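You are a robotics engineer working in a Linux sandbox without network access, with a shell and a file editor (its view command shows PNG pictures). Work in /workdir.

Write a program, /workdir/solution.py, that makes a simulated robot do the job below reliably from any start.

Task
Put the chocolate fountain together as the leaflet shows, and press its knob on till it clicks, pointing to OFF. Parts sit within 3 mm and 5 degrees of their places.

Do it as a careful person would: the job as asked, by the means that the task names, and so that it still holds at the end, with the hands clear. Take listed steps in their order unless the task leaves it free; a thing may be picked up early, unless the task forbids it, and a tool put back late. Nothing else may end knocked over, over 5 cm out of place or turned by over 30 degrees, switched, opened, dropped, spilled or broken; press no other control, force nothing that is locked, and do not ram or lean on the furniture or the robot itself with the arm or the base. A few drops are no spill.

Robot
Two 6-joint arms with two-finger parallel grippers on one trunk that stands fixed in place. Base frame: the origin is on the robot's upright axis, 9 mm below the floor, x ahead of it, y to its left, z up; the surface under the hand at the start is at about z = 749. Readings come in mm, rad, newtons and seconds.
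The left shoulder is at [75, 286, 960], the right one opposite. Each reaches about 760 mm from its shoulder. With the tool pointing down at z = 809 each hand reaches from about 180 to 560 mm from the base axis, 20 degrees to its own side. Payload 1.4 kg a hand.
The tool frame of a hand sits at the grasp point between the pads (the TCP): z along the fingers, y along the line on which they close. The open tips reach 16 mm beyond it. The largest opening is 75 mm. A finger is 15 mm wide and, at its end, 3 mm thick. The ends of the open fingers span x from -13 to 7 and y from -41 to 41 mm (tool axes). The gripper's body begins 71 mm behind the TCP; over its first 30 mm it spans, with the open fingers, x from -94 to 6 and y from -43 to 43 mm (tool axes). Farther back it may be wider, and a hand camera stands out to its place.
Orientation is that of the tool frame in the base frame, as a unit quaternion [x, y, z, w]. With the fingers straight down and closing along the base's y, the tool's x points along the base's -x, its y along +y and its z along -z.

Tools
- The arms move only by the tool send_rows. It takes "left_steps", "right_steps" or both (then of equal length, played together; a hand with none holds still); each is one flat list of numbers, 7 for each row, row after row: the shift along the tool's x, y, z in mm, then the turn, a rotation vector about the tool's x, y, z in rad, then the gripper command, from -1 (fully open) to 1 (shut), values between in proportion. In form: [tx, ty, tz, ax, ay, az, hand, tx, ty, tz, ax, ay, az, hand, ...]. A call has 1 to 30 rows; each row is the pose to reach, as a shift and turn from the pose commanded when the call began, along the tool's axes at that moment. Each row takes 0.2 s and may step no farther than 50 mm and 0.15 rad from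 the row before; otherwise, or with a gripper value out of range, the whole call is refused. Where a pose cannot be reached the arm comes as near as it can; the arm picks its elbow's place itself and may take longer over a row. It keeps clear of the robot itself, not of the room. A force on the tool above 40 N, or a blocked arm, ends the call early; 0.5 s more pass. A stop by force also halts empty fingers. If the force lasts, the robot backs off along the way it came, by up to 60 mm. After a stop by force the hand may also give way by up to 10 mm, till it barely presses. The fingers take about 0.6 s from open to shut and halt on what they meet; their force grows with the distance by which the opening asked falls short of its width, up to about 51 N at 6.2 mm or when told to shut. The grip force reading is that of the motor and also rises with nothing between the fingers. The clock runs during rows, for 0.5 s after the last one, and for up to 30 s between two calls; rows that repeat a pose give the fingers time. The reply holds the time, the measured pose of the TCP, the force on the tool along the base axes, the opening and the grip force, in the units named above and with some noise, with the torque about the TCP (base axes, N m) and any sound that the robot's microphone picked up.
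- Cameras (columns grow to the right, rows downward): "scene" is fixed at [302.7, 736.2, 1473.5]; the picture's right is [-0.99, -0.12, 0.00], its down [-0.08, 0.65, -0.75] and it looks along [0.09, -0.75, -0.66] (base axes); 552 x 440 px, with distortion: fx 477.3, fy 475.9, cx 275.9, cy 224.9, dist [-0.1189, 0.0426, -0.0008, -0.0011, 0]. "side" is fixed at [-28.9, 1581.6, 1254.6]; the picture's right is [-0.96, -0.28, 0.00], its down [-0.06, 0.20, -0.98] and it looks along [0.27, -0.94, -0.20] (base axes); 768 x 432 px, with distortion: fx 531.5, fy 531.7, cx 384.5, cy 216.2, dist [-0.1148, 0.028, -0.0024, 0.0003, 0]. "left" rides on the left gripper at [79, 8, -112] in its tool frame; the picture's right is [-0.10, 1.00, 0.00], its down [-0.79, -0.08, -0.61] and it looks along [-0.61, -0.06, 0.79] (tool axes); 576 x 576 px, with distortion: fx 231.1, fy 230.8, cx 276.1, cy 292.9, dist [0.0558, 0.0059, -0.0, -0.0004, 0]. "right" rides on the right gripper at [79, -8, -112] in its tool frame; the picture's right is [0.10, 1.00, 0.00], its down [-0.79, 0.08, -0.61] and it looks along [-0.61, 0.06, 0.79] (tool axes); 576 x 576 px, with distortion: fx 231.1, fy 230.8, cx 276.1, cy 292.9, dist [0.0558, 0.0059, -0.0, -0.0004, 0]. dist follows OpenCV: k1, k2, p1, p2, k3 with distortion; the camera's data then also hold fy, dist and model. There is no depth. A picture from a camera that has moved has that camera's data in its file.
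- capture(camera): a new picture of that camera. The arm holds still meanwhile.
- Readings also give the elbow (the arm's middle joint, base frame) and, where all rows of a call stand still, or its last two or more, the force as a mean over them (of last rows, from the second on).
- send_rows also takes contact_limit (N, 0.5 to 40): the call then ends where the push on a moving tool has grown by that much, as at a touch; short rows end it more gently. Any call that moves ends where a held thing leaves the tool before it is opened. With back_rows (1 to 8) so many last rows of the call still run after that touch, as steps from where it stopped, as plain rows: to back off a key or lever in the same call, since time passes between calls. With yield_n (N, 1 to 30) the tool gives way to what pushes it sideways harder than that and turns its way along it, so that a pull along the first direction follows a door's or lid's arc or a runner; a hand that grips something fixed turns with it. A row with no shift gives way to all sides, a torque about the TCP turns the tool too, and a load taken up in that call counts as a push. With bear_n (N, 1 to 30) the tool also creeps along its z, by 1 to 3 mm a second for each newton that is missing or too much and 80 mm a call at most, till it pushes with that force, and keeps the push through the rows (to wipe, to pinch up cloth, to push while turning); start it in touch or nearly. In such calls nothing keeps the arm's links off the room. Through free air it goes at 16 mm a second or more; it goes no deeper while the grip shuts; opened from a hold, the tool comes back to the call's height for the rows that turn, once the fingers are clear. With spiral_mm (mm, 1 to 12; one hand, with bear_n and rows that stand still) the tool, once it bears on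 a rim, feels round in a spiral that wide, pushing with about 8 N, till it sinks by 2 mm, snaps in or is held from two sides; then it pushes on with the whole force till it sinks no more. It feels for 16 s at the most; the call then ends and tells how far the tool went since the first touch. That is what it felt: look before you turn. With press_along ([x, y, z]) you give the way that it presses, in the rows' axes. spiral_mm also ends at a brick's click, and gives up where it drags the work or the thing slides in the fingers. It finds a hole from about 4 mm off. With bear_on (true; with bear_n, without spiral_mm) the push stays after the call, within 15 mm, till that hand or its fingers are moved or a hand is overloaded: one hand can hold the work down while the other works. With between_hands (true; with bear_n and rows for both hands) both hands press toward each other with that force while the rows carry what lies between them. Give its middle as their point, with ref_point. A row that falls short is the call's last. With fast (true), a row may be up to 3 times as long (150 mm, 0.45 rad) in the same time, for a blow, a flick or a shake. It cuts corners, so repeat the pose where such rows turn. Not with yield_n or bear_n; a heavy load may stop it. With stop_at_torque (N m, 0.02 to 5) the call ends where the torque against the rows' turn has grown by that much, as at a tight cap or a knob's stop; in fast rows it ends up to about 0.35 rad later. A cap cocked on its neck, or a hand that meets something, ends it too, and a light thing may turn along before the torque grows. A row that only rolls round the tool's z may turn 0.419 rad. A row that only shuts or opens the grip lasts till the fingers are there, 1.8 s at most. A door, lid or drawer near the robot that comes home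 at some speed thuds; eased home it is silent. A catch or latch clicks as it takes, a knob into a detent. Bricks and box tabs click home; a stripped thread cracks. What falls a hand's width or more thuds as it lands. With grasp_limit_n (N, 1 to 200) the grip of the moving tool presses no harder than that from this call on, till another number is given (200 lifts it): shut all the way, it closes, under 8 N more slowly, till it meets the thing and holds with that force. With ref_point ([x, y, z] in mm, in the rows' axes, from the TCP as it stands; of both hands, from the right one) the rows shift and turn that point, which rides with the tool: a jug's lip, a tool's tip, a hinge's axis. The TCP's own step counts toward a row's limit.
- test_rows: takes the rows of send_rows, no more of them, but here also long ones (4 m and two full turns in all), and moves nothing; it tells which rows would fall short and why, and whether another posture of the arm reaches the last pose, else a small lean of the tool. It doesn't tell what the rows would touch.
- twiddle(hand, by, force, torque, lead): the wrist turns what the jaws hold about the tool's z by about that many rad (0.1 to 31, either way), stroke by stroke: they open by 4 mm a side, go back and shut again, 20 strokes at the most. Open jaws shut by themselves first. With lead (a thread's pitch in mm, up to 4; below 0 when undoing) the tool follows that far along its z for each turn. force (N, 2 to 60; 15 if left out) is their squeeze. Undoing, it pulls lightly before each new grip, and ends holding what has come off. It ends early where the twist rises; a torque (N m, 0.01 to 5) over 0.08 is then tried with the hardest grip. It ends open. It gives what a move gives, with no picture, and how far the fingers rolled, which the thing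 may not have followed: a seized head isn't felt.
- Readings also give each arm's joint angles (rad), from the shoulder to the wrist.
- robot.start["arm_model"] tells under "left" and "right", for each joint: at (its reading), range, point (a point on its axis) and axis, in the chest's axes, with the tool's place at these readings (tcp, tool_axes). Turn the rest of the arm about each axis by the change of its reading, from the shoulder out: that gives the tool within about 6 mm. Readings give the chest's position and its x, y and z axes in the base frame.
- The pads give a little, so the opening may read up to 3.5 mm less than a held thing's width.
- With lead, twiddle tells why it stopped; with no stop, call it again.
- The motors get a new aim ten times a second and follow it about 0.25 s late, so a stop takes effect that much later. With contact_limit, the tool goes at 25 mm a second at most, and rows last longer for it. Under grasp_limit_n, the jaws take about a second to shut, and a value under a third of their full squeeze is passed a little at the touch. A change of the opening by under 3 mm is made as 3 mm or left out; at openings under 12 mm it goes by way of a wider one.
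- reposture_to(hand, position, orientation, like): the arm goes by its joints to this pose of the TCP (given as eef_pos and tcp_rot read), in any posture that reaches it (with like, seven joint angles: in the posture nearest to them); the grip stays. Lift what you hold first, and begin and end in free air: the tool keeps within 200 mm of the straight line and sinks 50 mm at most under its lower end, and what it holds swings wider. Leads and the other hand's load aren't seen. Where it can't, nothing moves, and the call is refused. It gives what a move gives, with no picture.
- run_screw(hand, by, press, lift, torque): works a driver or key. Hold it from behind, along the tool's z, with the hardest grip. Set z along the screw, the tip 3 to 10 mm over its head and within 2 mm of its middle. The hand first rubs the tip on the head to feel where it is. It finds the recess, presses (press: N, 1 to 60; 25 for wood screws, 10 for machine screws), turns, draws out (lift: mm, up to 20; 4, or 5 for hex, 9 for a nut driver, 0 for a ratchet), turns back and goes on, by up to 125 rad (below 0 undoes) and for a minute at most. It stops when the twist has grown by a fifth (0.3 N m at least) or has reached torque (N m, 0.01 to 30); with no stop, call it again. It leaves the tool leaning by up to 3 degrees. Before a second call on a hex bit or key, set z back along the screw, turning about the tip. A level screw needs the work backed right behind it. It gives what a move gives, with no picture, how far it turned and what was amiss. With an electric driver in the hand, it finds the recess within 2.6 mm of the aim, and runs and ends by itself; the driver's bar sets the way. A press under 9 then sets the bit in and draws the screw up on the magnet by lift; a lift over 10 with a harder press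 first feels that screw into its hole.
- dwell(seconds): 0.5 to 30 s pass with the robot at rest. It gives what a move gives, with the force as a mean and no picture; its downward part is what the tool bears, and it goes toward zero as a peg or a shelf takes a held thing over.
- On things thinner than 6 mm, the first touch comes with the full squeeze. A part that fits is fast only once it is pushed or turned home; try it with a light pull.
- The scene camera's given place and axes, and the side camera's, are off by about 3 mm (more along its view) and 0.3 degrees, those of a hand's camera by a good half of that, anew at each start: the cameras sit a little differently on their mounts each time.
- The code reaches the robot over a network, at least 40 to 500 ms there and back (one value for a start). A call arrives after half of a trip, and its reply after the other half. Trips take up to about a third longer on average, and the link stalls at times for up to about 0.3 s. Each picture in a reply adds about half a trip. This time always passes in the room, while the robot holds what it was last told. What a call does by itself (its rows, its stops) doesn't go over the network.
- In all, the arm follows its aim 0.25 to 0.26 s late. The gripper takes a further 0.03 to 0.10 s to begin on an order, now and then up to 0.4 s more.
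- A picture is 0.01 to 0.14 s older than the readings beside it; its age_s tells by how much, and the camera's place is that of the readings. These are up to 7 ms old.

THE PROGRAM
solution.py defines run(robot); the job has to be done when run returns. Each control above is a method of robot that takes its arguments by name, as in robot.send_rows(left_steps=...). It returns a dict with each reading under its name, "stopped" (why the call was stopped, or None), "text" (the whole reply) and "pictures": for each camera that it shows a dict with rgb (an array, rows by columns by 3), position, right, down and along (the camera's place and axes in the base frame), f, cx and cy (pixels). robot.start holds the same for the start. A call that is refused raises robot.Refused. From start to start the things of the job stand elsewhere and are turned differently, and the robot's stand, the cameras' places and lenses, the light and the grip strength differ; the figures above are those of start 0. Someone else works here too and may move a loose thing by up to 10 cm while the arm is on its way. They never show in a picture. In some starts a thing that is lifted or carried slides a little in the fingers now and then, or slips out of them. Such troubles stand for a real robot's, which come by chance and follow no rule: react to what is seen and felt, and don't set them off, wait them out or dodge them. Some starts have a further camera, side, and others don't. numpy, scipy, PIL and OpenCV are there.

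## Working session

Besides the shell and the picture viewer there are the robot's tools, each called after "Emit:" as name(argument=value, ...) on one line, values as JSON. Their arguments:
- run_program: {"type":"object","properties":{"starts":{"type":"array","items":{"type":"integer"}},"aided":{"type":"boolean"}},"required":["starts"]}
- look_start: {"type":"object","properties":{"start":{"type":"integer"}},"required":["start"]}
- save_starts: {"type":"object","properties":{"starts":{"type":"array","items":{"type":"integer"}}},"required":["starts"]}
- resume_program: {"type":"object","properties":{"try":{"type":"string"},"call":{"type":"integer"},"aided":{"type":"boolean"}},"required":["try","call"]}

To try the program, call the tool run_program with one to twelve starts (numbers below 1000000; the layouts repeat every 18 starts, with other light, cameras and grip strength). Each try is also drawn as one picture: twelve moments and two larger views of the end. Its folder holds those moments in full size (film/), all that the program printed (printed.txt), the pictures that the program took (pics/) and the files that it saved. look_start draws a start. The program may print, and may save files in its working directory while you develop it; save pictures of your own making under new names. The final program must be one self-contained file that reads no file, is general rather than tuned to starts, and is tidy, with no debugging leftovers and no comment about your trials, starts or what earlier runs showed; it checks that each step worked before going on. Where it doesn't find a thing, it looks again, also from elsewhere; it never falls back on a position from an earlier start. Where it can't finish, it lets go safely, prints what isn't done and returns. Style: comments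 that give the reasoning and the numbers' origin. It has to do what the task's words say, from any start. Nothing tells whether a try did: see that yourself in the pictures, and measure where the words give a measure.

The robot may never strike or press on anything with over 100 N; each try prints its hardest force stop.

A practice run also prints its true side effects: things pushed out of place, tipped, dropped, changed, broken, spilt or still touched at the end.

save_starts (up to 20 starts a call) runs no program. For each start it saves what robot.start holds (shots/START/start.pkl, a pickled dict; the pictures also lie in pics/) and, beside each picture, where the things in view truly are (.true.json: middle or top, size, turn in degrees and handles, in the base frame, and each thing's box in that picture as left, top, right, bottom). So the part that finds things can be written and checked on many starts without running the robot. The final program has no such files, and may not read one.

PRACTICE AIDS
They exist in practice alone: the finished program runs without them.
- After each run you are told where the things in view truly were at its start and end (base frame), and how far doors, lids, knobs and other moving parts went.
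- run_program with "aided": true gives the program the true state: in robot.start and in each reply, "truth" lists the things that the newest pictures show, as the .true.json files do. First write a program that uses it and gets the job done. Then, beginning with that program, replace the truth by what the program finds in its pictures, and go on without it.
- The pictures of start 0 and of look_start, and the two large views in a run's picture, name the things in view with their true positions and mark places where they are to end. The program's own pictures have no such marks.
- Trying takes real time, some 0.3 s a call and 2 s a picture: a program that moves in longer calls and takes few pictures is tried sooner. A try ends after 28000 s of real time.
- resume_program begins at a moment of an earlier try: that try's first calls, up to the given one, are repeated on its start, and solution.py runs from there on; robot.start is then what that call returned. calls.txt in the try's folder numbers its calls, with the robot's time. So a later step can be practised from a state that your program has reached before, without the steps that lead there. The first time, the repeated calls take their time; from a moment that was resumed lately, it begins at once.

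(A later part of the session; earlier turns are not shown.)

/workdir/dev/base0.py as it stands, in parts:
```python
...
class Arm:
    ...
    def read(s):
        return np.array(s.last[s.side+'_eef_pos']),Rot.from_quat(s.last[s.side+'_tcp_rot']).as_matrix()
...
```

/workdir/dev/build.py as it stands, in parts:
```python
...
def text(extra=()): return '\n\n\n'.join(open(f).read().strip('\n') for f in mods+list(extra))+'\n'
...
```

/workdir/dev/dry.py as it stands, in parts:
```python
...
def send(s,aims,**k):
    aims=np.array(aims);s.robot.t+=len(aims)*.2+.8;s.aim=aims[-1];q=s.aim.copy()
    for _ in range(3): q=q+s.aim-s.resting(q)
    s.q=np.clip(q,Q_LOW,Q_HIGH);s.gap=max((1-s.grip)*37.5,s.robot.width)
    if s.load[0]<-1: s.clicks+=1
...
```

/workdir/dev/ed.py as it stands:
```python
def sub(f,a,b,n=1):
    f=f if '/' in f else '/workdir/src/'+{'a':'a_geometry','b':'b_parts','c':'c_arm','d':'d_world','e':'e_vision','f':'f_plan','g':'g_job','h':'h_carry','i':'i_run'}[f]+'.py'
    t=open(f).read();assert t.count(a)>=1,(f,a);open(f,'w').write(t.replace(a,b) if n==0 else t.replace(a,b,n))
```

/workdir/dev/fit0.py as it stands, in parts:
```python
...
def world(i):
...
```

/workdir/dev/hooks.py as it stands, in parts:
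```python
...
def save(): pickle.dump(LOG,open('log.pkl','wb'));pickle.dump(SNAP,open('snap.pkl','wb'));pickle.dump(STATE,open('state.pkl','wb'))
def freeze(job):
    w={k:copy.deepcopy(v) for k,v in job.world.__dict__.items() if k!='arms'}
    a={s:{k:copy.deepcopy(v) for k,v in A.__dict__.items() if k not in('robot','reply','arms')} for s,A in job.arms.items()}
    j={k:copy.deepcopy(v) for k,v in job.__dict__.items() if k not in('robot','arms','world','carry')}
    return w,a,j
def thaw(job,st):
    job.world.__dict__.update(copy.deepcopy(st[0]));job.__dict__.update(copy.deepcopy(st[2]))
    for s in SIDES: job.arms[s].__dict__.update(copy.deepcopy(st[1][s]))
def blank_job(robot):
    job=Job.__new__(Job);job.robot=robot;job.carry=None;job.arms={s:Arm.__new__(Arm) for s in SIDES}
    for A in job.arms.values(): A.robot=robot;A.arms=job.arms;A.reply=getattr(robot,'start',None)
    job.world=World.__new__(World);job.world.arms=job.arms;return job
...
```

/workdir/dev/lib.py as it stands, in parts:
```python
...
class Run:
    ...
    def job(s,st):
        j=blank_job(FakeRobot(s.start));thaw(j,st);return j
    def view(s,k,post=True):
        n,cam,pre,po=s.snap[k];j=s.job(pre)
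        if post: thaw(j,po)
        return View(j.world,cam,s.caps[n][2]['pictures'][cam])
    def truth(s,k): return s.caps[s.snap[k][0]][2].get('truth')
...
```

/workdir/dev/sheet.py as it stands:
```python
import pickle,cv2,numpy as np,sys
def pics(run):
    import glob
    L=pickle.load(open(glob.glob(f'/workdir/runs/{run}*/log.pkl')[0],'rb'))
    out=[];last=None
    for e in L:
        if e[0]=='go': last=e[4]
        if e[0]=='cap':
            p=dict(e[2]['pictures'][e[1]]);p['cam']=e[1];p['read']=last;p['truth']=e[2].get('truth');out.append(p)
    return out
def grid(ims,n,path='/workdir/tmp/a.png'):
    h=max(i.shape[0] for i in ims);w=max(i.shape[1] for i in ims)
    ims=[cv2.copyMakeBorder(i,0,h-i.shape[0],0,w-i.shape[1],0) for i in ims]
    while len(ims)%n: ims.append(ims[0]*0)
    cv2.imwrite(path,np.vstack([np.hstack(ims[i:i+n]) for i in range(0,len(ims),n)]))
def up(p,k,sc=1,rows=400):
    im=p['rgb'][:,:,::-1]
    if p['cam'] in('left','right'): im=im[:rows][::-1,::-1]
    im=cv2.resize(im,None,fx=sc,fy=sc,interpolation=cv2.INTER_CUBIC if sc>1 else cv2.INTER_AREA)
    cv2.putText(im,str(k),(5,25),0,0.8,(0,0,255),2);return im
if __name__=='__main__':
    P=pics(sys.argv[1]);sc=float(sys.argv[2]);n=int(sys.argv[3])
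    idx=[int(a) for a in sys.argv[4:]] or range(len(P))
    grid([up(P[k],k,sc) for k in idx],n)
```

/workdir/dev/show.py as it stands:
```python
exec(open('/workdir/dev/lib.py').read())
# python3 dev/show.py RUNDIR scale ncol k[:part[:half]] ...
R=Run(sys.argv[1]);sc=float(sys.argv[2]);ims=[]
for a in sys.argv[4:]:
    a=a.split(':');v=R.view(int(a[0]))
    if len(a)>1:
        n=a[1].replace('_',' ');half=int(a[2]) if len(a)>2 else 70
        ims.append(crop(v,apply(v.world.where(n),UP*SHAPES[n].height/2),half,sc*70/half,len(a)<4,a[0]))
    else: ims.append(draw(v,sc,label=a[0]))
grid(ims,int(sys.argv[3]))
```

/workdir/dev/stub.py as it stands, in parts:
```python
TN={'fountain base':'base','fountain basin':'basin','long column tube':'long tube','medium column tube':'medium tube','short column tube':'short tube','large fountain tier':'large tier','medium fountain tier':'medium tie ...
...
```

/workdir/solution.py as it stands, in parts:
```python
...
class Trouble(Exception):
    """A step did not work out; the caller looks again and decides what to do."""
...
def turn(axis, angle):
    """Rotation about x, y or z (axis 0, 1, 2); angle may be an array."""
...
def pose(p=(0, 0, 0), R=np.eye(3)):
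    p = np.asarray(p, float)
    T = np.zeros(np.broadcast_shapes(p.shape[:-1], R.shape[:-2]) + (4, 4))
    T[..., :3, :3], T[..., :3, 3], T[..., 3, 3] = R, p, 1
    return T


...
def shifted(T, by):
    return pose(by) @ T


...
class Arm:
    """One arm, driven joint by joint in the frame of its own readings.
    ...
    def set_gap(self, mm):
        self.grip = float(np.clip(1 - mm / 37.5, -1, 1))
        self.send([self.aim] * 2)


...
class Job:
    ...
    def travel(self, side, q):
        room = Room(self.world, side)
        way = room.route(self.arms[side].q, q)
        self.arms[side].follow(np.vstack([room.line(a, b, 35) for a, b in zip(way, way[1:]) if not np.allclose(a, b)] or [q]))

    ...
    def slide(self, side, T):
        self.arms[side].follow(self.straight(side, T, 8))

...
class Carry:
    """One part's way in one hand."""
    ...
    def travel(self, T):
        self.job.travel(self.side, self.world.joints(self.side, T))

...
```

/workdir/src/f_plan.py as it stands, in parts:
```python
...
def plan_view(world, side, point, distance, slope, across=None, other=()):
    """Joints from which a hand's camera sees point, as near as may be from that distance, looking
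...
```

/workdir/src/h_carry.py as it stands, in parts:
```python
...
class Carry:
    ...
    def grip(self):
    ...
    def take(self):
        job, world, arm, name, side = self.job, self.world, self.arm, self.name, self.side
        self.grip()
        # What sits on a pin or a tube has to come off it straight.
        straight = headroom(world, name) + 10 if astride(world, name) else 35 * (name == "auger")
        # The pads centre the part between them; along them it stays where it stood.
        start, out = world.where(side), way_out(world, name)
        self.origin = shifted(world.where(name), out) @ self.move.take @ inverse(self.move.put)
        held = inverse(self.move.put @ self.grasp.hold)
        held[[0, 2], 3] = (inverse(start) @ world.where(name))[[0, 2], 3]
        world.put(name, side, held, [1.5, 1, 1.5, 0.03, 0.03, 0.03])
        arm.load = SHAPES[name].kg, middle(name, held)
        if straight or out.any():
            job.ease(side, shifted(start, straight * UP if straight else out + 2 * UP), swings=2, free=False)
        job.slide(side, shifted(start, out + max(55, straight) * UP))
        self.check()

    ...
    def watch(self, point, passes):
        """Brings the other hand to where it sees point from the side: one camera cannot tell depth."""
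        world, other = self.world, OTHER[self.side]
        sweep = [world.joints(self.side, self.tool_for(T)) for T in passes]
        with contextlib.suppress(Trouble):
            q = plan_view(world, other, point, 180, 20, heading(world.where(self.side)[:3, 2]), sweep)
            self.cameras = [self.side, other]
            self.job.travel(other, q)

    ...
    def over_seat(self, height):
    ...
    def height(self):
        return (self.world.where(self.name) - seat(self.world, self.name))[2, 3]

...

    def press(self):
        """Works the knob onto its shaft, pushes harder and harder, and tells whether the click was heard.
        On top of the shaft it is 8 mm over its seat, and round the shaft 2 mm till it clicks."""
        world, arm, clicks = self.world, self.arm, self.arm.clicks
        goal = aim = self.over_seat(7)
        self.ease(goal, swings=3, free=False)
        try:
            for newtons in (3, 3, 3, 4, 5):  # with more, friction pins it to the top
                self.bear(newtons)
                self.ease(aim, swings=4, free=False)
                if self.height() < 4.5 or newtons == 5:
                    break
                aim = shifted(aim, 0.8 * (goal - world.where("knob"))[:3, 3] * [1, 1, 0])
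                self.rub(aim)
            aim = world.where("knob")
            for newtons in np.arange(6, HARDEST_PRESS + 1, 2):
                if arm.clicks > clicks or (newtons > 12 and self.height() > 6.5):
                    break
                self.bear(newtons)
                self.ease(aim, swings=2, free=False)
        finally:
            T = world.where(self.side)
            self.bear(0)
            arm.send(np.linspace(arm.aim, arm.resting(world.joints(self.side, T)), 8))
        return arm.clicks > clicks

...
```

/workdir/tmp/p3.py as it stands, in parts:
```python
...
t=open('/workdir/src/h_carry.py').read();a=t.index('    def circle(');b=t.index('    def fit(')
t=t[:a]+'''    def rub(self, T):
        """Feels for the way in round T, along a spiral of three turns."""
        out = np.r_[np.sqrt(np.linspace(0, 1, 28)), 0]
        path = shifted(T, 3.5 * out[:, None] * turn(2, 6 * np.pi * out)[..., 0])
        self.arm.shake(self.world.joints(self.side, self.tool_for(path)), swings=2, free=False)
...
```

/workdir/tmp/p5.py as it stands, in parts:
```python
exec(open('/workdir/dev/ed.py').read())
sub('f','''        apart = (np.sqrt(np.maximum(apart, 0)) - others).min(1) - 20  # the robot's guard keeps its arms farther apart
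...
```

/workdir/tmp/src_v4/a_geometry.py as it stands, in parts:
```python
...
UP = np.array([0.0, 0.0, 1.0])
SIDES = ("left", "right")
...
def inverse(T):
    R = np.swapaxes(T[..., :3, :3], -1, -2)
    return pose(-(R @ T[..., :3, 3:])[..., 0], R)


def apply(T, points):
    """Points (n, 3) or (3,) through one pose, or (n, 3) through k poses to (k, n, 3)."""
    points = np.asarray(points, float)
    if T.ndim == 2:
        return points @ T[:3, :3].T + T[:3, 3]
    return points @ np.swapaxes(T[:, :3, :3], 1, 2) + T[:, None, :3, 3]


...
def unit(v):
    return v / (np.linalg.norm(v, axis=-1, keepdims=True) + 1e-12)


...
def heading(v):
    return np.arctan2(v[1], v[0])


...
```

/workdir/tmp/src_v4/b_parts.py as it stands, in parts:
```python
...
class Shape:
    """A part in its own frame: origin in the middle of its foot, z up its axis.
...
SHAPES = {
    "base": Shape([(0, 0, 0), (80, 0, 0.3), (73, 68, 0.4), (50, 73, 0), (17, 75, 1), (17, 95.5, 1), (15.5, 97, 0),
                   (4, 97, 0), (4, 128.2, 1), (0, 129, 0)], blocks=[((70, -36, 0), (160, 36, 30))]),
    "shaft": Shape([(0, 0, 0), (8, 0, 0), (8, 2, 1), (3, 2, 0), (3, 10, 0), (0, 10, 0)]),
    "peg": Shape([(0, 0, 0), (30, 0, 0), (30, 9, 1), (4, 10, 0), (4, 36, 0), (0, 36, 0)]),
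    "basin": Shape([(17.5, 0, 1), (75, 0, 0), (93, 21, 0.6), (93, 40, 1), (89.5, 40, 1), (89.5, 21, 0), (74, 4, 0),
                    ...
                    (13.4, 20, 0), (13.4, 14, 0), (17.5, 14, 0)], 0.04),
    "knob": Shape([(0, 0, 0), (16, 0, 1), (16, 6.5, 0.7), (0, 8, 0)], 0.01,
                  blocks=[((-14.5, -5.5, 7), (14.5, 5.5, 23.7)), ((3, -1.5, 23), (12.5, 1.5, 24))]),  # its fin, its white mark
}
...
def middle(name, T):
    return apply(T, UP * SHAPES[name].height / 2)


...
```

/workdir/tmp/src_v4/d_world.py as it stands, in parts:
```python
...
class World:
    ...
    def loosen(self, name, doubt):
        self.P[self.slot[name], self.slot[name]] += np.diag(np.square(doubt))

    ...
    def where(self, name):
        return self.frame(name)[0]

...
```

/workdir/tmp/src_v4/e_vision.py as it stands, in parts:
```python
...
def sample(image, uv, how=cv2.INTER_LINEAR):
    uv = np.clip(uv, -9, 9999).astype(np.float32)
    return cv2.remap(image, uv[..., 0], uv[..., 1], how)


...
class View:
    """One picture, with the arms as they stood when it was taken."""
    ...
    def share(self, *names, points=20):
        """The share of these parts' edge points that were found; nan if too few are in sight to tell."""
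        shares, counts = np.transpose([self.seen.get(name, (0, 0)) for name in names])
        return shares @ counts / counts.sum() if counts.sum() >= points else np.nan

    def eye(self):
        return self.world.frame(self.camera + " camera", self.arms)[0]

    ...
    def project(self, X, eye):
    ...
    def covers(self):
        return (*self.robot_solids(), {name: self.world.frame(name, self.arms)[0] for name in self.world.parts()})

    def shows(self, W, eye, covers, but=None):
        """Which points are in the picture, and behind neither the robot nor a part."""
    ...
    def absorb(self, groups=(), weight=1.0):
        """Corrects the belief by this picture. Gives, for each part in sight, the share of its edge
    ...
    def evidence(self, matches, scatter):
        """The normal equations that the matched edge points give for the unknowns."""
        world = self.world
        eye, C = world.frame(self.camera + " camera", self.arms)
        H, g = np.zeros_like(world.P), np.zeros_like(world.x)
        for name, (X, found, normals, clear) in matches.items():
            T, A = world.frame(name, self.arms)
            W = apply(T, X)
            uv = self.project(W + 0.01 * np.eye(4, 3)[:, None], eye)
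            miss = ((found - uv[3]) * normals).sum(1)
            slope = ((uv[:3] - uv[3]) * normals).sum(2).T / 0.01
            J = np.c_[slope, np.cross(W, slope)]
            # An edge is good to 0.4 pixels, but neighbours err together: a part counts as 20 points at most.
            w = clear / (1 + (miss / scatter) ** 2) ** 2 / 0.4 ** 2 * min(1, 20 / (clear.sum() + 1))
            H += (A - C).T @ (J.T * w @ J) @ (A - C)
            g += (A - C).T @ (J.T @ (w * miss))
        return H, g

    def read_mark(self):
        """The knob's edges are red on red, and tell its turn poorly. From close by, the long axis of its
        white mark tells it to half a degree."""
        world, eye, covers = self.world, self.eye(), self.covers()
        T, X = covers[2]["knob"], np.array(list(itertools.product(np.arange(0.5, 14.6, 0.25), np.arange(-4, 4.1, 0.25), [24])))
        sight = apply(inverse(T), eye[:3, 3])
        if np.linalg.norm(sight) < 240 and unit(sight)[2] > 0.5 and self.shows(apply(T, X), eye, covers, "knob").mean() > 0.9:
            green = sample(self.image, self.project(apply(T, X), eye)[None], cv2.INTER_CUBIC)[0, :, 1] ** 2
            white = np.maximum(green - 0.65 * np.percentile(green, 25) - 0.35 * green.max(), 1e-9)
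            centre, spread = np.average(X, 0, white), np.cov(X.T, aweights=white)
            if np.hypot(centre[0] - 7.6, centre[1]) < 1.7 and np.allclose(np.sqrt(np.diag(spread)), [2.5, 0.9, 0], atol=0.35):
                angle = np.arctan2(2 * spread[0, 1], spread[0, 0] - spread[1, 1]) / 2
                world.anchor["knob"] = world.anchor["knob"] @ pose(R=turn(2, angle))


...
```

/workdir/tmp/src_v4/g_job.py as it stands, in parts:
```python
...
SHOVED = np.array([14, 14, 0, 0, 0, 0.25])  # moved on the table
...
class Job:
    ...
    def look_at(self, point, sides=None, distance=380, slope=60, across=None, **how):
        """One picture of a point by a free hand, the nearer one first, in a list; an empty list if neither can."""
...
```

```bash
cd /workdir && cat > tmp/c9.py <<'E'
exec(open('/workdir/dev/lib.py').read())
D=[]
for d in [d for a in('028*','025*') for d in sorted(glob.glob(f'/workdir/runs/{a}'))]:
    R=Run(os.path.basename(d));m=0
    for k,(n,cam,pre,post) in enumerate(R.snap):
        T={TN.get(t['name']):t for t in R.truth(k) or ()}
        if 'knob' not in T or cam not in SIDES or 'knob' not in post[0]['parent'] or m>45: continue
        v=R.view(k);w=v.world;K=w.where('knob');eye=v.eye();s=apply(inverse(K),eye[:3,3])
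        if np.linalg.norm(s)>420: continue
        X=np.array(list(itertools.product(np.arange(0.5,14.6,0.25),np.arange(-4,4.1,0.25),[24])))
        if v.shows(apply(K,X),eye,v.covers(),'knob').mean()<=.9: continue
        g=sample(v.image,v.project(apply(K,X),eye)[None],cv2.INTER_CUBIC)[0,:,1]**2;wh=np.maximum(g-.65*np.percentile(g,25)-.35*g.max(),1e-9)
        c,S=np.average(X,0,wh),np.cov(X.T,aweights=wh);a=np.degrees(np.arctan2(2*S[0,1],S[0,0]-S[1,1])/2);b=(np.degrees(heading(K[:,0]))-T['knob']['yaw']-90+180)%360-180
        D.append((int(d.split('start')[1]),k,np.linalg.norm(s),np.degrees(np.arcsin(unit(s-24*UP)[2])),np.degrees(heading(s)),b,b+a,c[0],c[1],*np.sqrt(np.diag(S))[:2]));m+=1
D=np.array(D);np.save('/workdir/tmp/marks.npy',D)
E
python3 tmp/c9.py; cat > tmp/c10.py <<'E'
import numpy as np
np.set_printoptions(precision=1,suppress=True,linewidth=190)
D=np.load('/workdir/tmp/marks.npy');ok=(np.hypot(D[:,7]-7.6,D[:,8])<1.7)&(abs(D[:,9]-2.5)<.35)&(abs(D[:,10]-.9)<.35)
for d0,d1 in((0,160),(160,200),(200,240),(240,300),(300,420)):
    print(d0,d1,end=': ')
    for e0,e1 in((0,12),(12,20),(20,30),(30,45),(45,90)):
        m=(D[:,2]>d0)&(D[:,2]<=d1)&(D[:,3]>e0)&(D[:,3]<=e1);e=D[m&ok,6]
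        print(f'[{e0}-{e1}] {len(e)}/{m.sum()}',f'{np.sqrt((e**2).mean()):.1f} {abs(e).max():.1f}' if len(e) else '',end='  ')
    print()
print(D[D[:,0]==150][-12:]);print(D[D[:,0]==144][-24:-8])
E
python3 tmp/c10.py; dev/lg 028_start144 362 392 130 | sed 's/ trim.*//'
```

```text
0 160: [0-12] 0/8   [12-20] 2/3 4.4 6.3  [20-30] 4/7 0.8 1.6  [30-45] 8/8 0.4 0.6  [45-90] 103/110 0.5 1.4  
160 200: [0-12] 0/7   [12-20] 4/6 4.1 7.4  [20-30] 1/6 1.5 1.5  [30-45] 6/7 0.6 0.9  [45-90] 55/63 0.6 2.0  
200 240: [0-12] 1/3 0.1 0.1  [12-20] 2/2 4.4 6.1  [20-30] 2/2 0.7 0.9  [30-45] 3/6 1.6 2.7  [45-90] 48/48 0.9 4.4  
240 300: [0-12] 1/2 5.0 5.0  [12-20] 1/14 4.4 4.4  [20-30] 1/3 1.7 1.7  [30-45] 15/16 1.3 3.2  [45-90] 3/3 1.6 2.3  
300 420: [0-12] 0/11   [12-20] 1/21 10.4 10.4  [20-30] 1/16 3.8 3.8  [30-45] 22/26 4.1 9.1  [45-90] 33/36 1.2 2.9  
[[ 150.    17.   287.9   32.6 -178.6    1.3    3.6    8.7   -0.2    3.     0.9]
 [ 150.    19.   332.2   38.1 -173.9    1.4    6.5    8.6   -0.1    3.2    1. ]
 [ 150.   109.   197.8   11.8 -149.5    3.6    5.1   11.3    2.2    2.3    1. ]
 [ 150.   110.   162.6    3.7 -146.4    3.7    1.9    3.7    3.2    2.1    0.9]
 [ 150.   111.   145.9    1.7 -146.8    4.2  -11.2    6.7    2.1    4.8    1.8]
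 [ 150.   112.   145.4    0.7 -146.8    4.4   18.7    3.8    2.5    2.6    1.2]
 [ 150.   114.   143.9    0.5 -147.3    5.1   23.     3.     2.7    1.8    1.1]
 [ 150.   116.   143.8    0.8 -147.4    4.6   30.1    3.8    2.4    2.     1.2]
 [ 150.   118.   194.6   10.  -149.4    5.4   18.9   10.7    1.1    2.1    1.1]
 [ 150.   119.   293.1   25.7  105.8    5.4    6.9    9.6   -1.9    3.1    1.5]
 [ 150.   120.   380.4   54.7  110.9    5.4    1.     7.    -1.4    2.4    1.2]
 [ 150.   121.   348.3   50.7 -138.2    5.2    0.     6.8   -0.3    2.5    0.7]]
[[ 144.    34.   290.8   20.  -118.5    0.5    7.7    7.8    1.9    2.5    1.2]
 [ 144.    54.   412.6   14.6 -121.2    0.5   21.8    7.5    1.7    2.6    1.6]
 [ 144.    55.   382.2   11.9 -119.     0.5   19.7    6.2    2.1    2.5    1.5]
 [ 144.    56.   385.3   18.5 -118.2    0.5    9.3    7.2    2.4    2.5    1.2]
 [ 144.   109.   202.3   80.7  -24.9   -0.1   -0.1    7.5   -0.     2.5    0.8]
 [ 144.   110.   173.6   74.4  -31.6    0.6    0.6    7.8   -0.     2.5    0.8]
 [ 144.   111.   161.8   68.2  -32.8   -0.7   -0.7    8.3   -0.2    2.7    0.8]
 [ 144.   112.   160.4   67.5  -33.6   -1.2   -1.2    8.2   -0.3    2.7    0.8]
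 [ 144.   114.   160.4   67.2  -33.8   -1.1   -1.1    8.2   -0.3    2.7    0.8]
 [ 144.   116.   160.    67.5  -34.2   -0.5   -0.4    8.    -0.3    2.7    0.8]
 [ 144.   118.   159.8   67.6  -34.2    7.7  -30.4    2.8    2.8    1.8    1.5]
 [ 144.   120.   159.8   67.4  -34.2    7.8  -41.4    3.2    2.1    1.7    1.9]
 [ 144.   122.   159.8   67.4  -34.2    8.1  -22.1    9.6    0.1    4.9    3. ]
 [ 144.   123.   201.5   75.6  -36.4   -0.1   -0.1    7.5    0.1    2.5    0.8]
 [ 144.   124.   195.1   80.4  -26.4   -0.5   -0.5    7.5   -0.1    2.5    0.8]
 [ 144.   125.   173.4   75.2  -27.2   -0.8   -0.8    7.7    0.2    2.5    0.8]]
 362 1001s look#116 right base:57/23 basin:100/40 knob:75/83 | knob[-0 1 -5]
 363 1001s look#117 left base:35/106 basin:66/121 lati:59/59 meti:49/32 | knob[-0 1 -5]
 364 1006s ease right [0.6 0.4 3.1] rel [0.6 0.4 16.1] lean 0.7 yaw 0.6
 365 1010s ease right [0.5 2.1 0.6] rel [0.3 2.2 13.6] lean 0.7 yaw 0.7
 366 1014s ease right [0.3 1.4 0.8] rel [0.2 1.4 13.8] lean 0.6 yaw 0.9
 367 1019s ease right [-1.2 -3.4 -2.1] rel [-0.9 -3.6 10.9] lean 1.0 yaw 1.1
 367 1019s PRESS knob right p-15 y135 w32 c7 cpu 134
 368 1021s ease right [1.4 1.8 4.6] rel [1.2 1.9 11.6] lean 0.7 yaw 0.7
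 369 1024s ease right [-2.6 1.8 -2.8] rel [-2.7 1.6 4.2] lean 0.5 yaw 0.5
 370 1025s ease right [-0.2 -0.1 -0.4] rel [-2.9 1.5 3.8] lean 0.7 yaw 0.4
 371 1026s ease right [-0.5 0.3 -0.7] rel [-3.3 1.8 3.6] lean 0.7 yaw 0.4
 372 1028s ease right [-0.3 0.2 -0.7] rel [-3 1.8 3.5] lean 0.6 yaw 0.3
 373 1029s ease right [-0.3 0 -0.6] rel [-3 1.6 3.7] lean 0.6 yaw 0.3
 374 1030s ease right [-0.9 0.7 -0.8] rel [-3.7 2.1 3.5] lean 0.5 yaw 0.4
 375 1032s ease right [-1.5 1.1 -1.2] rel [-4.3 2.5 3.1] lean 0.5 yaw 0.7
 376 1033s ease right [-1 0.6 -1.3] rel [-3.8 2.1 3 ] lean 0.4 yaw 1.0
 377 1035s ease right [-1.4 0.8 -2.9] rel [-4.2 2.2 1.3] lean 0.4 yaw 1.1
 378 1036s ease right [-1.5 1.4 -4.7] rel [-4.3 2.9 -0.5] lean 0.5 yaw 1.2
 379 1038s ease right [-2 1.8 -4.7] rel [-4.9 3.2 -0.5] lean 0.3 yaw 1.4
 380 1040s ease right [-1 0.6 -5 ] rel [-3.8 2.1 -0.7] lean 1.1 yaw 1.0
 381 1042s ease right [-2.6 -0.2 -6.1] rel [-5.3 1.2 -1.9] lean 0.9 yaw 1.3
 382 1043s ease right [-1.5 -1 -6.7] rel [-4.1 0.4 -2.5] lean 1.1 yaw 1.1
 384 1051s ease right [-0.8 -0.3 -1.7] rel [-0.8 -0.4 11.3] lean 0.4 yaw 0.1
 385 1051s look#118 right base:78/24 basin:100/36 knob:20/83 | knob[1 -1 -5]
 386 1051s look#119 left base:36/105 basin:69/121 lati:57/59 meti:48/32 | knob[1 -1 -5]
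 387 1051s look#120 right base:79/24 basin:100/36 knob:27/82 | knob[0 -1 -5]
 388 1051s look#121 left base:35/105 basin:70/121 lati:60/59 meti:46/32 | knob[0 -1 -5]
 !! Trouble the knob has shifted too far in the fingers
 388 1051s GIVE_UP knob right p-15 y135 w32 c7 cpu 136
 389 1056s ease right [0.2 1.4 0.3] rel [0.1 1.4 23.3] lean 0.2 yaw 0.2
 390 1060s SET_DOWN knob right p-15 y135 w32 c7 cpu 136
 392 1063s look#122 right base:50/68 knob:26/83 | knob[2 -0 -6]
```

```bash
cd /workdir && python3 dev/show.py 028_start144 5 4 110:knob:36 116:knob:36 117:knob:36 118:knob:36; cat > tmp/c11.py <<'E'
exec(open('/workdir/dev/lib.py').read())
# knob standing on the table, seen steeply from close by: where does its apparent size put it?
C=[]
for d in [d for a in('028*','025*') for d in sorted(glob.glob(f'/workdir/runs/{a}'))]:
    R=Run(os.path.basename(d));out=[]
    for k,(n,cam,pre,post) in enumerate(R.snap):
        if cam in SIDES and post[0]['parent'].get('knob')=='table' and k>60:
            j=R.job(pre);thaw(j,post);s=apply(inverse(j.world.where('knob')),j.world.where(cam+' camera')[:3,3])
            if np.linalg.norm(s)<185: out.append((freeze(j),cam,R.caps[n][2]['pictures'][cam]))
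    C+=out[:2]
pickle.dump(C,open('/workdir/tmp/kc2.pkl','wb'))
E
python3 tmp/c11.py; cat > tmp/c12.py <<'E'
exec(open('/workdir/dev/lib.py').read())
C=pickle.load(open('/workdir/tmp/kc2.pkl','rb'))
def test(r=16,r2=16,L=14.5,W=5.5,m=(3,12.5,1.5),top=23.7,h=6.5):
    SHAPES['knob']=Shape([(0,0,0),(r,0,1),(r2,h,.7),(0,8,0)],.01,blocks=[((-L,-W,7),(L,W,top)),((m[0],-m[2],23),(m[1],m[2],top+.3))]);E=[];S=[]
    for st,cam,pic in C:
        j=blank_job(None);thaw(j,st);w=j.world;w.loosen('knob',[6,6,6,0,0,0]);v=View(w,cam,pic);dist=lambda:np.linalg.norm((w.where('knob')-v.eye())[:3,3]);d=dist()
        v.seen=v.absorb();S.append(v.share('knob'));E.append(dist()-d)
    print(r,r2,L,W,m,h,f'farther by {np.mean(E):.1f} sd {np.std(E):.1f} share {np.nanmean(S):.3f}',len(E),flush=True)
test();test(15.7,15.7);test(15.4,15.4);test(16,15.3);test(15.7,15.7,m=(3,13,1.5));test(15.7,15.7,14.2,5.3,m=(3,13,1.5));test(15.7,15.7,h=7.5)
E
python3 tmp/c12.py
```

```text
16 16 14.5 5.5 (3, 12.5, 1.5) 6.5 farther by 0.5 sd 1.3 share 0.587 37
15.7 15.7 14.5 5.5 (3, 12.5, 1.5) 6.5 farther by -0.3 sd 0.9 share 0.592 37
15.4 15.4 14.5 5.5 (3, 12.5, 1.5) 6.5 farther by -0.7 sd 1.9 share 0.598 37
16 15.3 14.5 5.5 (3, 12.5, 1.5) 6.5 farther by -0.2 sd 1.2 share 0.607 37
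15.7 15.7 14.5 5.5 (3, 13, 1.5) 6.5 farther by -0.1 sd 1.0 share 0.593 37
15.7 15.7 14.2 5.3 (3, 13, 1.5) 6.5 farther by -0.1 sd 1.2 share 0.618 37
15.7 15.7 14.5 5.5 (3, 12.5, 1.5) 7.5 farther by 0.0 sd 1.6 share 0.585 37
```

View /workdir/tmp/a.png

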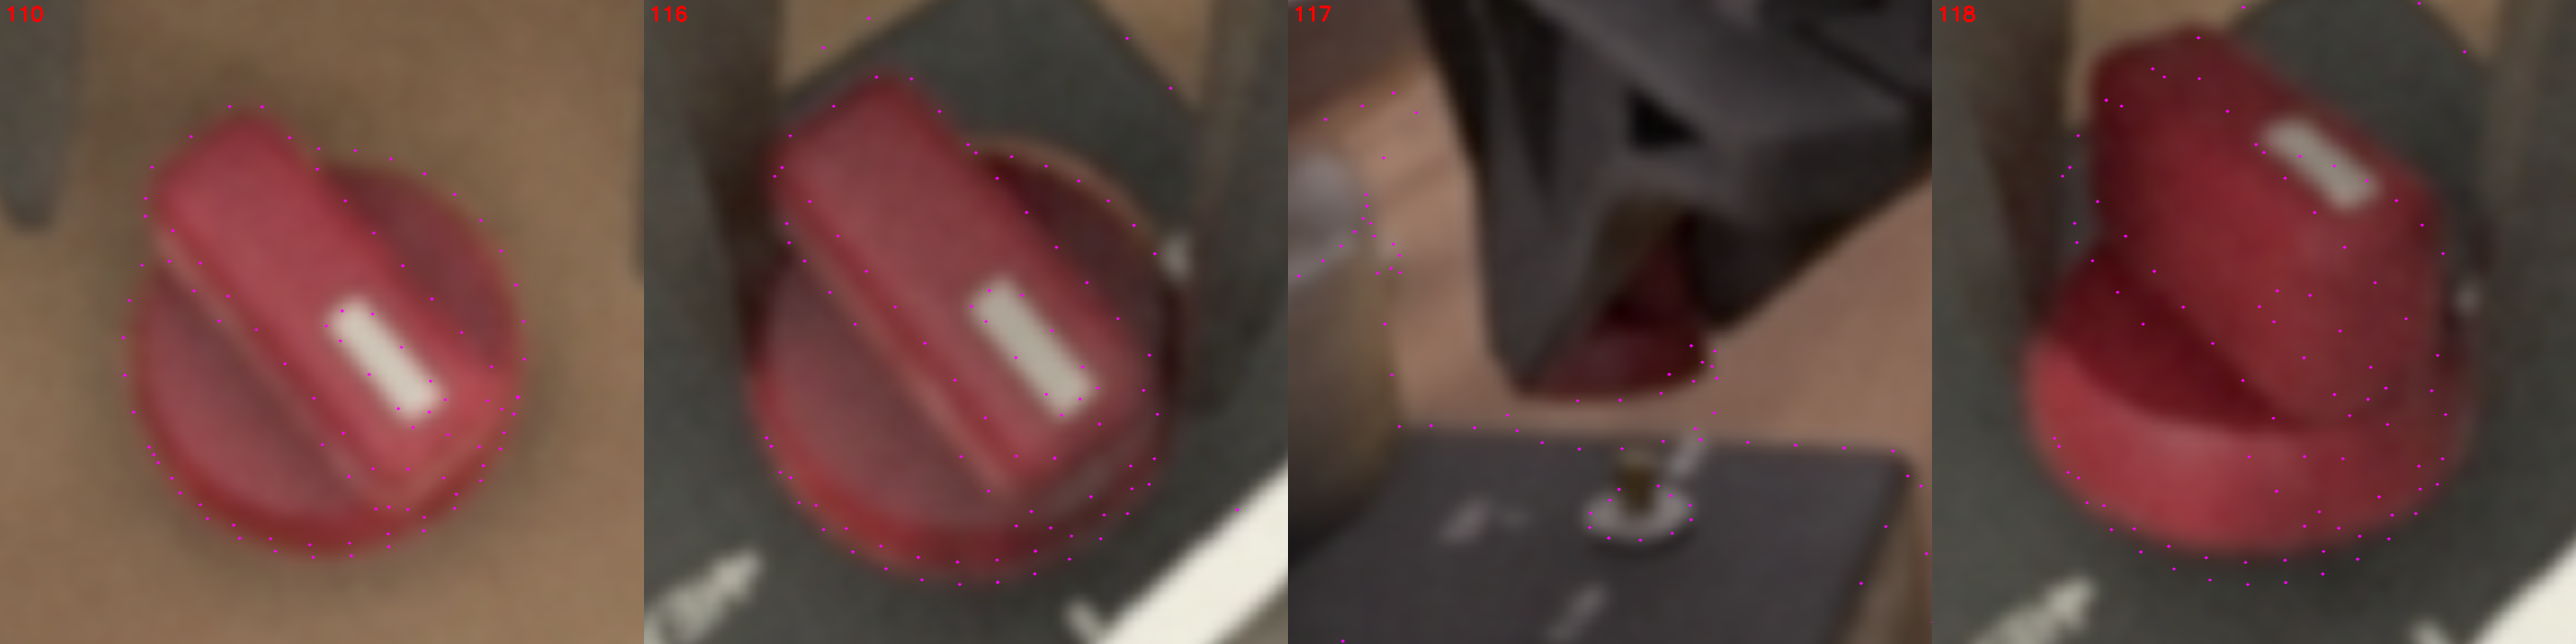

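```bash
cd /workdir && for d in runs/028*; do echo -n "$(basename $d) $(grep -c 'RUB knob' $d/printed.txt) rubs $(grep 'FIT knob' $d/printed.txt | tail -1 | awk '{print $5,$6,$7,$8}') "; grep -B30 -A1 "snap" $d/printed.txt | awk '/PRESS|RUB/{s=""} /rel/{match($0,/rel \[[^]]*\]/);s=s substr($0,RSTART+4,RLENGTH-4)} END{print s}' | sed -E 's/ +/ /g;s/\[ /[/g'; done; grep -h "RUB" runs/028*/printed.txt | grep -v knob | cut -c1-60
cat > tmp/p6.py <<'E'
exec(open('/workdir/dev/ed.py').read())
sub('b','(16, 6.5, 0.7)','(15.5, 6.5, 0.7)')
sub('b','((-14.5, -5.5, 7), (14.5, 5.5, 23.7))','((-14.3, -5.4, 7), (14.3, 5.4, 23.7))')
sub('e','''            H += (A - C).T''','''            if name == "knob":  # in shade its rim is lost, so its size says nothing of its distance
                away = slope @ (T - eye)[:3, 3]
                J -= np.outer(away, w * away @ J) / (w @ away ** 2 + 1e-9)
            H += (A - C).T''')
sub('h','''        with contextlib.suppress(Trouble):
            q = plan_view(world, other, point, 180, 20, heading(world.where(self.side)[:3, 2]), sweep)
''','''        slope, across = 20, heading(world.where(self.side)[:3, 1]) + np.pi / 2
        if self.name == "knob":  # a finger would hide it, and one of the cameras has to see its top
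            slope, across = 20 if self.grasp.pitch < 20 else 50, across + np.pi / 2
        with contextlib.suppress(Trouble):
            q = plan_view(world, other, point, 180, slope, across, sweep)
''')
sub('h','''        self.grip()
        # What sits''','''        if name == "knob" and self.grasp.pitch >= 20:  # too flat a view to read its mark
            job.look_at(middle(name, world.where(name)), [side], 180, 65, focus=name, doubt=SHOVED)
        self.grip()
        # What sits''')
sub('e','np.linalg.norm(sight) < 240 and unit(sight)[2] > 0.5','np.linalg.norm(sight) < 260 and unit(sight)[2] > 0.55')
E
python3 tmp/p6.py
```

```text
028_start144 0 rubs right p-15 y135 w32 [0.3 0.5 8.4][-1.2 -0.1 4. ][-1. -0.1 2.3][-1.6 0.5 2.2][-1.4 0.2 2.1][-1. 0.1 2. ][-0.7 -0.2 2.1][-0.7 -0.3 2.2][-0.1 -0.4 1.2]
028_start145 1 rubs right p-25 y142 w32 [-1. -0.1 2.6][-1.2 -0.3 0.8][-1.8 -0.4 0.5][-1.6 -0.6 0.6][-1.6 -0.7 0.5][-1.4 -0.8 0.6][-1.4 -0.2 0.5][-0.7 -0.4 -0.1]
028_start147 0 rubs left p-15 y-135 w32 [-0. -0.3 6.9][-1.1 -0.5 3.9][-2. 0. -0.4][-1.5 0.1 -0.5][-0.6 0.3 -0.3][-0.6 0.4 -0.5][-0.3 0.8 -0.6][-0.8 0.5 -1.3]
028_start150 1 rubs right p50 y30 w32 [-0.5 -0.4 2.1][-0.3 -0.6 1.8][-0.1 -0.4 1.8][-0.4 -0.6 1.5][-1. -0.9 1. ][-1. 0.1 1.1][-0.7 -0.1 0.3]
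028_start151 2 rubs right p-25 y128 w32 [-1.6 -0.6 1.3][-1.3 0.4 0.1][-0.8 0.3 0.2][-0.5 -0.1 0.3][-0.2 -0.3 0.5][-0. -0.6 0.7][0.5 -0.7 0.1]
028_start152 0 rubs left p-25 y-142 w32 [0.6 -0.6 10.2][-1.2 -1.1 3.8][-1.3 -2.1 2. ][-0.9 -1. 2. ][-0.4 -1.2 2.2][-0.6 -0.8 2.3][-0.4 -1. 2.5][0.2 -1.3 1.9]
028_start155 0 rubs right p-25 y142 w32 [-0.8 0.6 6.4][-0.9 0.2 2.6][-0.4 0.6 1.8][-0.3 1. 1.9][-1.2 1.9 1.9][-0.5 1.9 2.1][-0.6 2.1 2.1][-0.2 2.2 1.2]
028_start158 0 rubs right p-30 y105 w32 [-0.5 -0.7 7.5][-0.7 0. 1.4][-1. 0.3 0. ][-0.8 0.6 -0.2][-0.4 0.2 -0.3][-0.5 0.2 -0.4][-0.1 -0.1 -0.3][0.8 -1.3 -0.3][0.9 -1. -0.9]
028_start159 1 rubs right p-25 y112 w32 [-0.4 1. 2.6][-0.3 2.1 1.3][0.2 2.3 1.3][0.5 1.4 1.2][0.9 1. 1.4][1.1 1.6 1.4][1.3 0.9 1.5][1.5 0.8 0.6]
028_start161 0 rubs right p-15 y135 w32 [0.2 0.3 7.8][-1.2 -0.1 3.8][-1.6 -0.1 0.8][-1.1 0.1 1. ][-0.7 -0.4 1. ][-1. -0.3 0.9][-0.3 -0.4 0.8][-0.4 -0.4 0.8][0.1 -0.1 0. ]
  48   157s RUB basin left p35 y-38 w3.5 c1 cpu 76
  78   224s RUB auger right p60 y15 w23 c1 cpu 83
  93   282s RUB auger right p60 y38 w23 c1 cpu 86
 120   411s RUB long tube left p70 y-30 w34 c3 cpu 87
```

```bash
cd /workdir && cat > tmp/p7.py <<'E'
exec(open('/workdir/dev/ed.py').read())
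sub('h','''    def press(self):
        """Works the knob onto its shaft, pushes harder and harder, and tells whether the click was heard.
        On top of the shaft it is 8 mm over its seat, and round the shaft 2 mm till it clicks."""
''','''    def on_shaft(self):
        """On top of the shaft the knob is 8 mm over its seat; round the shaft it is 2 mm, and centred."""
        return np.linalg.norm((self.world.where("knob") - self.over_seat(0))[:3, 3] * [1.5, 1.5, 1]) < 5

    def press(self):
        """Works the knob onto its shaft, pushes harder and harder, and tells whether the click was heard."""
''')
sub('h','if self.height() < 4.5 or newtons == 5:','if self.on_shaft() or newtons == 5:')
sub('h','(newtons > 12 and self.height() > 6.5)','(newtons == 14 and not self.on_shaft())')
E
python3 tmp/p7.py; cat tmp/e23.py; dev/lg 028_start144 27 34 150; sed -n '/^class TableMap/,$p' src/e_vision.py
```

```text
def main(robot):
    job=Job(robot);job.survey();world=job.world;robot.job=job
    turn_base(job);job.tidy()
    def tell(name):
        T=world.where(name);job.look('scene',0.01)
        print('RESULT',name,apply(T,(40*(name=='base'),0,SHAPES[name].height/2)),'tilt %.0f'%lean(T),'axis %.0f'%np.degrees(heading(T[:,2])),'x %.0f'%np.degrees(heading(T[:,0])),[(t['centre'],t['yaw'],t['tilt']) for t in robot.truth if TN.get(t['name'])==name])
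    tell('base')
    for name,h in (('crown',150),('short tube',120),('medium tube',100),('long tube',90),('knob',90),('auger',60)):
        try:
            place=next(free_spots(world,name));T=shifted(place,h*UP)
            move=Move(name,rate(world,name,world.where(name),55),rate(world,name,T,20));c=Carry(job,name,move);c.take()
            c.travel(c.tool_for(T)@pose(R=turn(1,-0.3)));c.let_go();c.arm.send([c.arm.aim]*10);c.lose();job.tidy()
        except Trouble:
            if world.parent.get(name) in SIDES: c.give_up()
            job.astray.clear();job.doubtful.clear();job.tidy()
        tell(name)
 27 94s look#10 left base:45/121 basin:83/179 auger:50/22 meti:71/38 smti:72/44 knob:46/77
 29 97s look#11 left base:37/89 basin:73/159 smti:74/44 knob:51/88
 30 104s ease left [0.6 -0.7 -0.2] trim [0 1 -1 -1 -0 0] F [-0.7 0.6 -1 ]
 ** MOVED at call 31 basin [420 286 759] -> [427 280 759] tilt 0
 31 gap 0 -> 3.8
 33 107s look#12 left base:41/165 basin:67/147 auger:40/27 meti:66/30 shtu:45/40 knob:50/50
 33 107s FIT basin left p35 y-38 w3.5 c1 cpu 73
class TableMap:
    """Several pictures laid onto level planes over a patch of the table, where rings are circles."""

    CELL = 1.5

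    def __init__(self, world, views, low, high):
        self.world, self.views = world, [(view, view.eye(), view.covers()) for view in views]
        x, y = np.meshgrid(*(np.arange(a, b, self.CELL) for a, b in zip(low, high)))
        self.places = np.dstack([x, y, 0 * x + world.where("table")[2, 3]]).astype(np.float32)
        self.fields = {}

    def blend(self, height, measure):
        """The mean over the pictures of measure(picture laid on the plane); near ones count more."""
        X = self.places + np.float32([0, 0, height])
        few, total, weights = X[3::6, 3::6], 0, 0.02
        for view, eye, covers in self.views:
            on_table = few + (few - eye[:3, 3]) * height / (eye[2, 3] - few[..., 2:])  # known parts are left out
            shown = view.shows(on_table.reshape(-1, 3), eye, covers).reshape(few.shape[:2])
            weight = shown * np.minimum(view.focal[0] / np.linalg.norm(few - eye[:3, 3], axis=2), 1) ** 2
            weight = cv2.resize(cv2.erode(weight.astype(np.float32), None), X.shape[1::-1])[..., None]
            flat = sample(view.image, view.project(X, eye))
            usual = np.median(flat[3::6, 3::6][shown | ~shown.any()], axis=0)  # the table's own colour
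            total, weights = total + weight * measure(flat, usual), weights + weight
        return total / weights

    def ring(self, radius, height):
        if height not in self.fields:
            self.fields[height] = self.blend(height, lambda flat, _: edge_field(flat, 0.8))
        n = int(radius / self.CELL) + 3
        out = np.dstack(np.meshgrid(np.arange(-n, n + 1), np.arange(-n, n + 1)))
        band = np.exp(-(np.linalg.norm(out, axis=2) - radius / self.CELL) ** 2)
        kernel = doubled(unit(out)) * (band / band.sum())[..., None]
        return sum(cv2.filter2D(self.fields[height][..., i], -1, kernel[..., i]) for i in (0, 1))

    def stands_out(self, name, height):
        """How far the colour is from the wood's: toward red for the knob, and toward white for the
        others, whose upper sides mirror the ceiling."""
        def measure(flat, usual):
            if name == "knob":
                return (flat / (flat.sum(2, keepdims=True) + 0.1) - usual / (usual.sum() + 0.1)) @ np.float32([[1], [-1], [0]])
            return np.clip((flat - usual) @ np.float32([[-0.5], [0], [1.5]]) - 0.03, 0, 0.15)
        return self.blend(height, measure)[..., 0]

    def patch(self, field, name, T):
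        """How much more of a field lies within the outline from above of a part at T than round it."""
        n = int((max(SHAPES[name].span, SHAPES[name].height / 2) + 25) / self.CELL)
        corners = cv2.convexHull(np.round(apply(T, SHAPES[name].skin)[:, :2] / self.CELL + n).astype(np.int32))
        inner = cv2.fillConvexPoly(np.zeros((2 * n + 1, 2 * n + 1), np.float32), corners, 1)
        outer = cv2.dilate(inner, cv2.getStructuringElement(cv2.MORPH_ELLIPSE, (21, 21))) - inner
        return cv2.filter2D(field, -1, inner / inner.sum() - outer / outer.sum())

    def peaks(self, votes, count):
        cells = np.argwhere(votes == cv2.dilate(votes, np.ones((9, 9))))
        return [tuple(cell) for cell in cells[np.argsort(-votes[tuple(cells.T)])[:count]]]

    def guesses(self, name, fallen):
        """Lists of poses that are worth trying, one list for each likely place, and how far off they may be."""
        shape = SHAPES[name]
        if name == "auger":
            yield [self.world.where("peg") @ AUGER_ON_PEG], 1
        for tilt in [0] + TIPPED.get(name, []) * fallen:
            T = tipped(name, tilt)
            if tilt % 180 == 0 and name not in ("knob", "auger"):  # by the rings that nothing overhangs
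                eye = apply(inverse(T), (2e3, 0, 1e4))
                votes = sum(np.sqrt(r) * self.ring(r, round(apply(T, z * UP)[2], 1)) for r, z, sharp in shape.outline
                            if sharp and shape.hides(r * HEADINGS[:, :3, 0] + z * UP, eye).mean() < 0.3)
                for cell in self.peaks(votes, 8):
                    yield [pose(self.places[cell]) @ T], 8 if name == "base" or fallen else 3
            else:  # by its colour
                rests = HEADINGS[::1 if tilt % 180 else 2] @ T
                field = self.stands_out(name, 0.8 * shape.radius)
                votes = np.array([self.patch(field, name, T) for T in rests])
                for cell in self.peaks(votes.max(0), 3 + fallen):
                    likeliest = np.argsort(-votes[:, cell[0], cell[1]])[:int(1500 / shape.height)]
                    yield pose(self.places[cell]) @ rests[likeliest], 16 if tilt else 8

    def contrast(self, name, T):
        """How much a part's two kinds of MARKS differ; hidden ones add nothing."""
        W, total, weights = apply(T, np.vstack(MARKS[name][1:])), 0.0, 1e-9
        for view, eye, (solids, balls, parts) in self.views:
            shown = view.shows(W, eye, (solids, balls, {**parts, name: T})).reshape(2, -1)
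            if shown.any(1).all():
                light, dark = (sample(view.image, view.project(W, eye)[None]) @ MARKS[name][0]).reshape(2, -1)
                weight = (view.focal[0] / np.linalg.norm(T[:3, 3] - eye[:3, 3])) ** 2
                total += weight * np.mean((np.median(light[shown[0]]) - dark) * shown[1])
                weights += weight
        return total / weights

    def match(self, name, T, reach):
        """How well the whole outline fits near pose T (about 0.6 for a true one), and where best."""
        steps = np.unique(np.linspace(-reach, reach, max(int(reach) + 1, 7)))
        shifts = np.array(list(itertools.product(steps, steps, [0])), np.float32)
        total, weights = np.zeros(len(shifts)), 3.0
        for view, eye, covers in self.views:
            X, _, normals, _ = view.outline(name, T, eye, covers)
            if len(X):
                weight = min(view.focal[0] / np.linalg.norm(T[:3, 3] - eye[:3, 3]), 1)
                total += weight * len(X) * view.agreement(view.project(np.float32(apply(T, X)) + shifts[:, None], eye), normals)
                # The panel's faint edges only add, or the best heading would be the one that hides them.
                weights += weight * np.sum(np.hypot(X[:, 0], X[:, 1]) < SHAPES[name].radius + 1)
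        T = shifted(T, shifts[total.argmax()])
        return total.max() / weights + (0.5 * self.contrast(name, T) if name in MARKS else 0), T

    def refine(self, name, poses, reach):
        best = [self.match(name, T, reach) for T in poses]
        for kept, step, reach in ((3, 0.04, 3), (1, 0.014, 1.5)) if len(poses) > 1 else ():
            best = [self.match(name, spun(T, middle(name, T), k * step), reach)
                    for _, T in sorted(best, key=first)[-kept:] for k in range(-2, 3)]
        return max(best, key=first)

    def find(self, names, fallen=False):
        """(score, name, pose) for each part, best first; no two are put in the same place."""
        found = [(*self.refine(name, *guess), name) for name in names for guess in self.guesses(name, fallen)]
        taken = {name: self.world.where(name) for name in self.world.held_by("table")}
        for score, T, name in sorted(found, key=first, reverse=True):
            if name not in taken and not any(overlap(name, T, other, U) for other, U in taken.items()):
                if name == "base":
                    score, T = self.refine(name, T @ pose(R=turn(2, np.radians(np.arange(0, 360, 3)))), 0)
                taken[name] = T
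                yield score, name, T


def overlap(name, T, other, U):
    if {name, other} == {"auger", "peg"}:
        return False
    axes = [apply(at, np.outer(np.linspace(0.2, 0.8, 7), UP * SHAPES[part].height))[:, :2] for part, at in ((name, T), (other, U))]
    return np.linalg.norm(axes[0][:, None] - axes[1], axis=2).min() < 0.7 * (SHAPES[name].radius + SHAPES[other].radius)
```

```bash
cd /workdir && cat > dev/drops.py <<'E'
# python3 dev/drops.py "54:auger=lift,crown=tilt" ... -> traced solution.py with deliberate drops
import sys,pickle
sys.path.insert(0,'/workdir/dev');from build import text
P={}
for a in sys.argv[1:]:
    n,r=a.split(':');P[tuple(float(x) for x in pickle.load(open(f'/workdir/shots/{n}/start.pkl','rb'))['left_eef_pos'])]=dict(x.split('=') for x in r.split(','))
open('/workdir/tmp/e29.py','w').write(f'''_DROPS={P!r}
_take=Carry.take
def _dropping(c):
    _take(c);job=c.job
    todo=_DROPS[min(_DROPS,key=lambda k:np.linalg.norm(np.array(k)-job.robot.start['left_eef_pos']))]
    mode=todo.pop(c.name,None)
    if mode:
        print('   !! DROP',c.name,mode);T=job.world.where(c.side)
        with contextlib.suppress(Trouble):
            if mode=='tilt': job.slide(c.side,shifted(T,30*UP)@pose(R=turn(1,0.6 if c.grasp.pitch>20 else -0.6)))
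            if mode=='high': c.travel(shifted(T,130*UP)@pose(R=turn(1,0.2 if c.grasp.pitch>20 else -0.4)))
        c.arm.load=Arm.EMPTY;c.arm.set_gap(c.grasp.gap);c.arm.send([c.arm.aim]*6);c.arm.set_gap(0)
        raise Trouble('dropped')
Carry.take=_dropping
''')
t=text(['/workdir/dev/hooks.py','/workdir/dev/stub.py','/workdir/dev/trace.py','/workdir/tmp/e29.py']);compile(t,'s','exec');open('/workdir/solution.py','w').write(t)
E
python3 dev/dry.py 6 0 2>&1 | cut -c1-300; python3 dev/drops.py "54:auger=lift,crown=tilt" "55:long tube=tilt,knob=lift" "57:medium tube=tilt,basin=lift" "58:short tube=tilt,knob=tilt" "60:auger=lift,small tier=high" "61:long tube=lift,crown=high" "62:auger=tilt,large tier=high" "63:medium tube=high,knob=high"; rm -rf runs/00* runs/01[4-7]* runs/019* runs/020*
```

```text
6 knob:l50w32y23/8 889s cpu 21
0 lotu:l10/3 lotu:l70/3 knob:r0w12y0/2 knob:r-25w32y112/8 963s cpu 35
```

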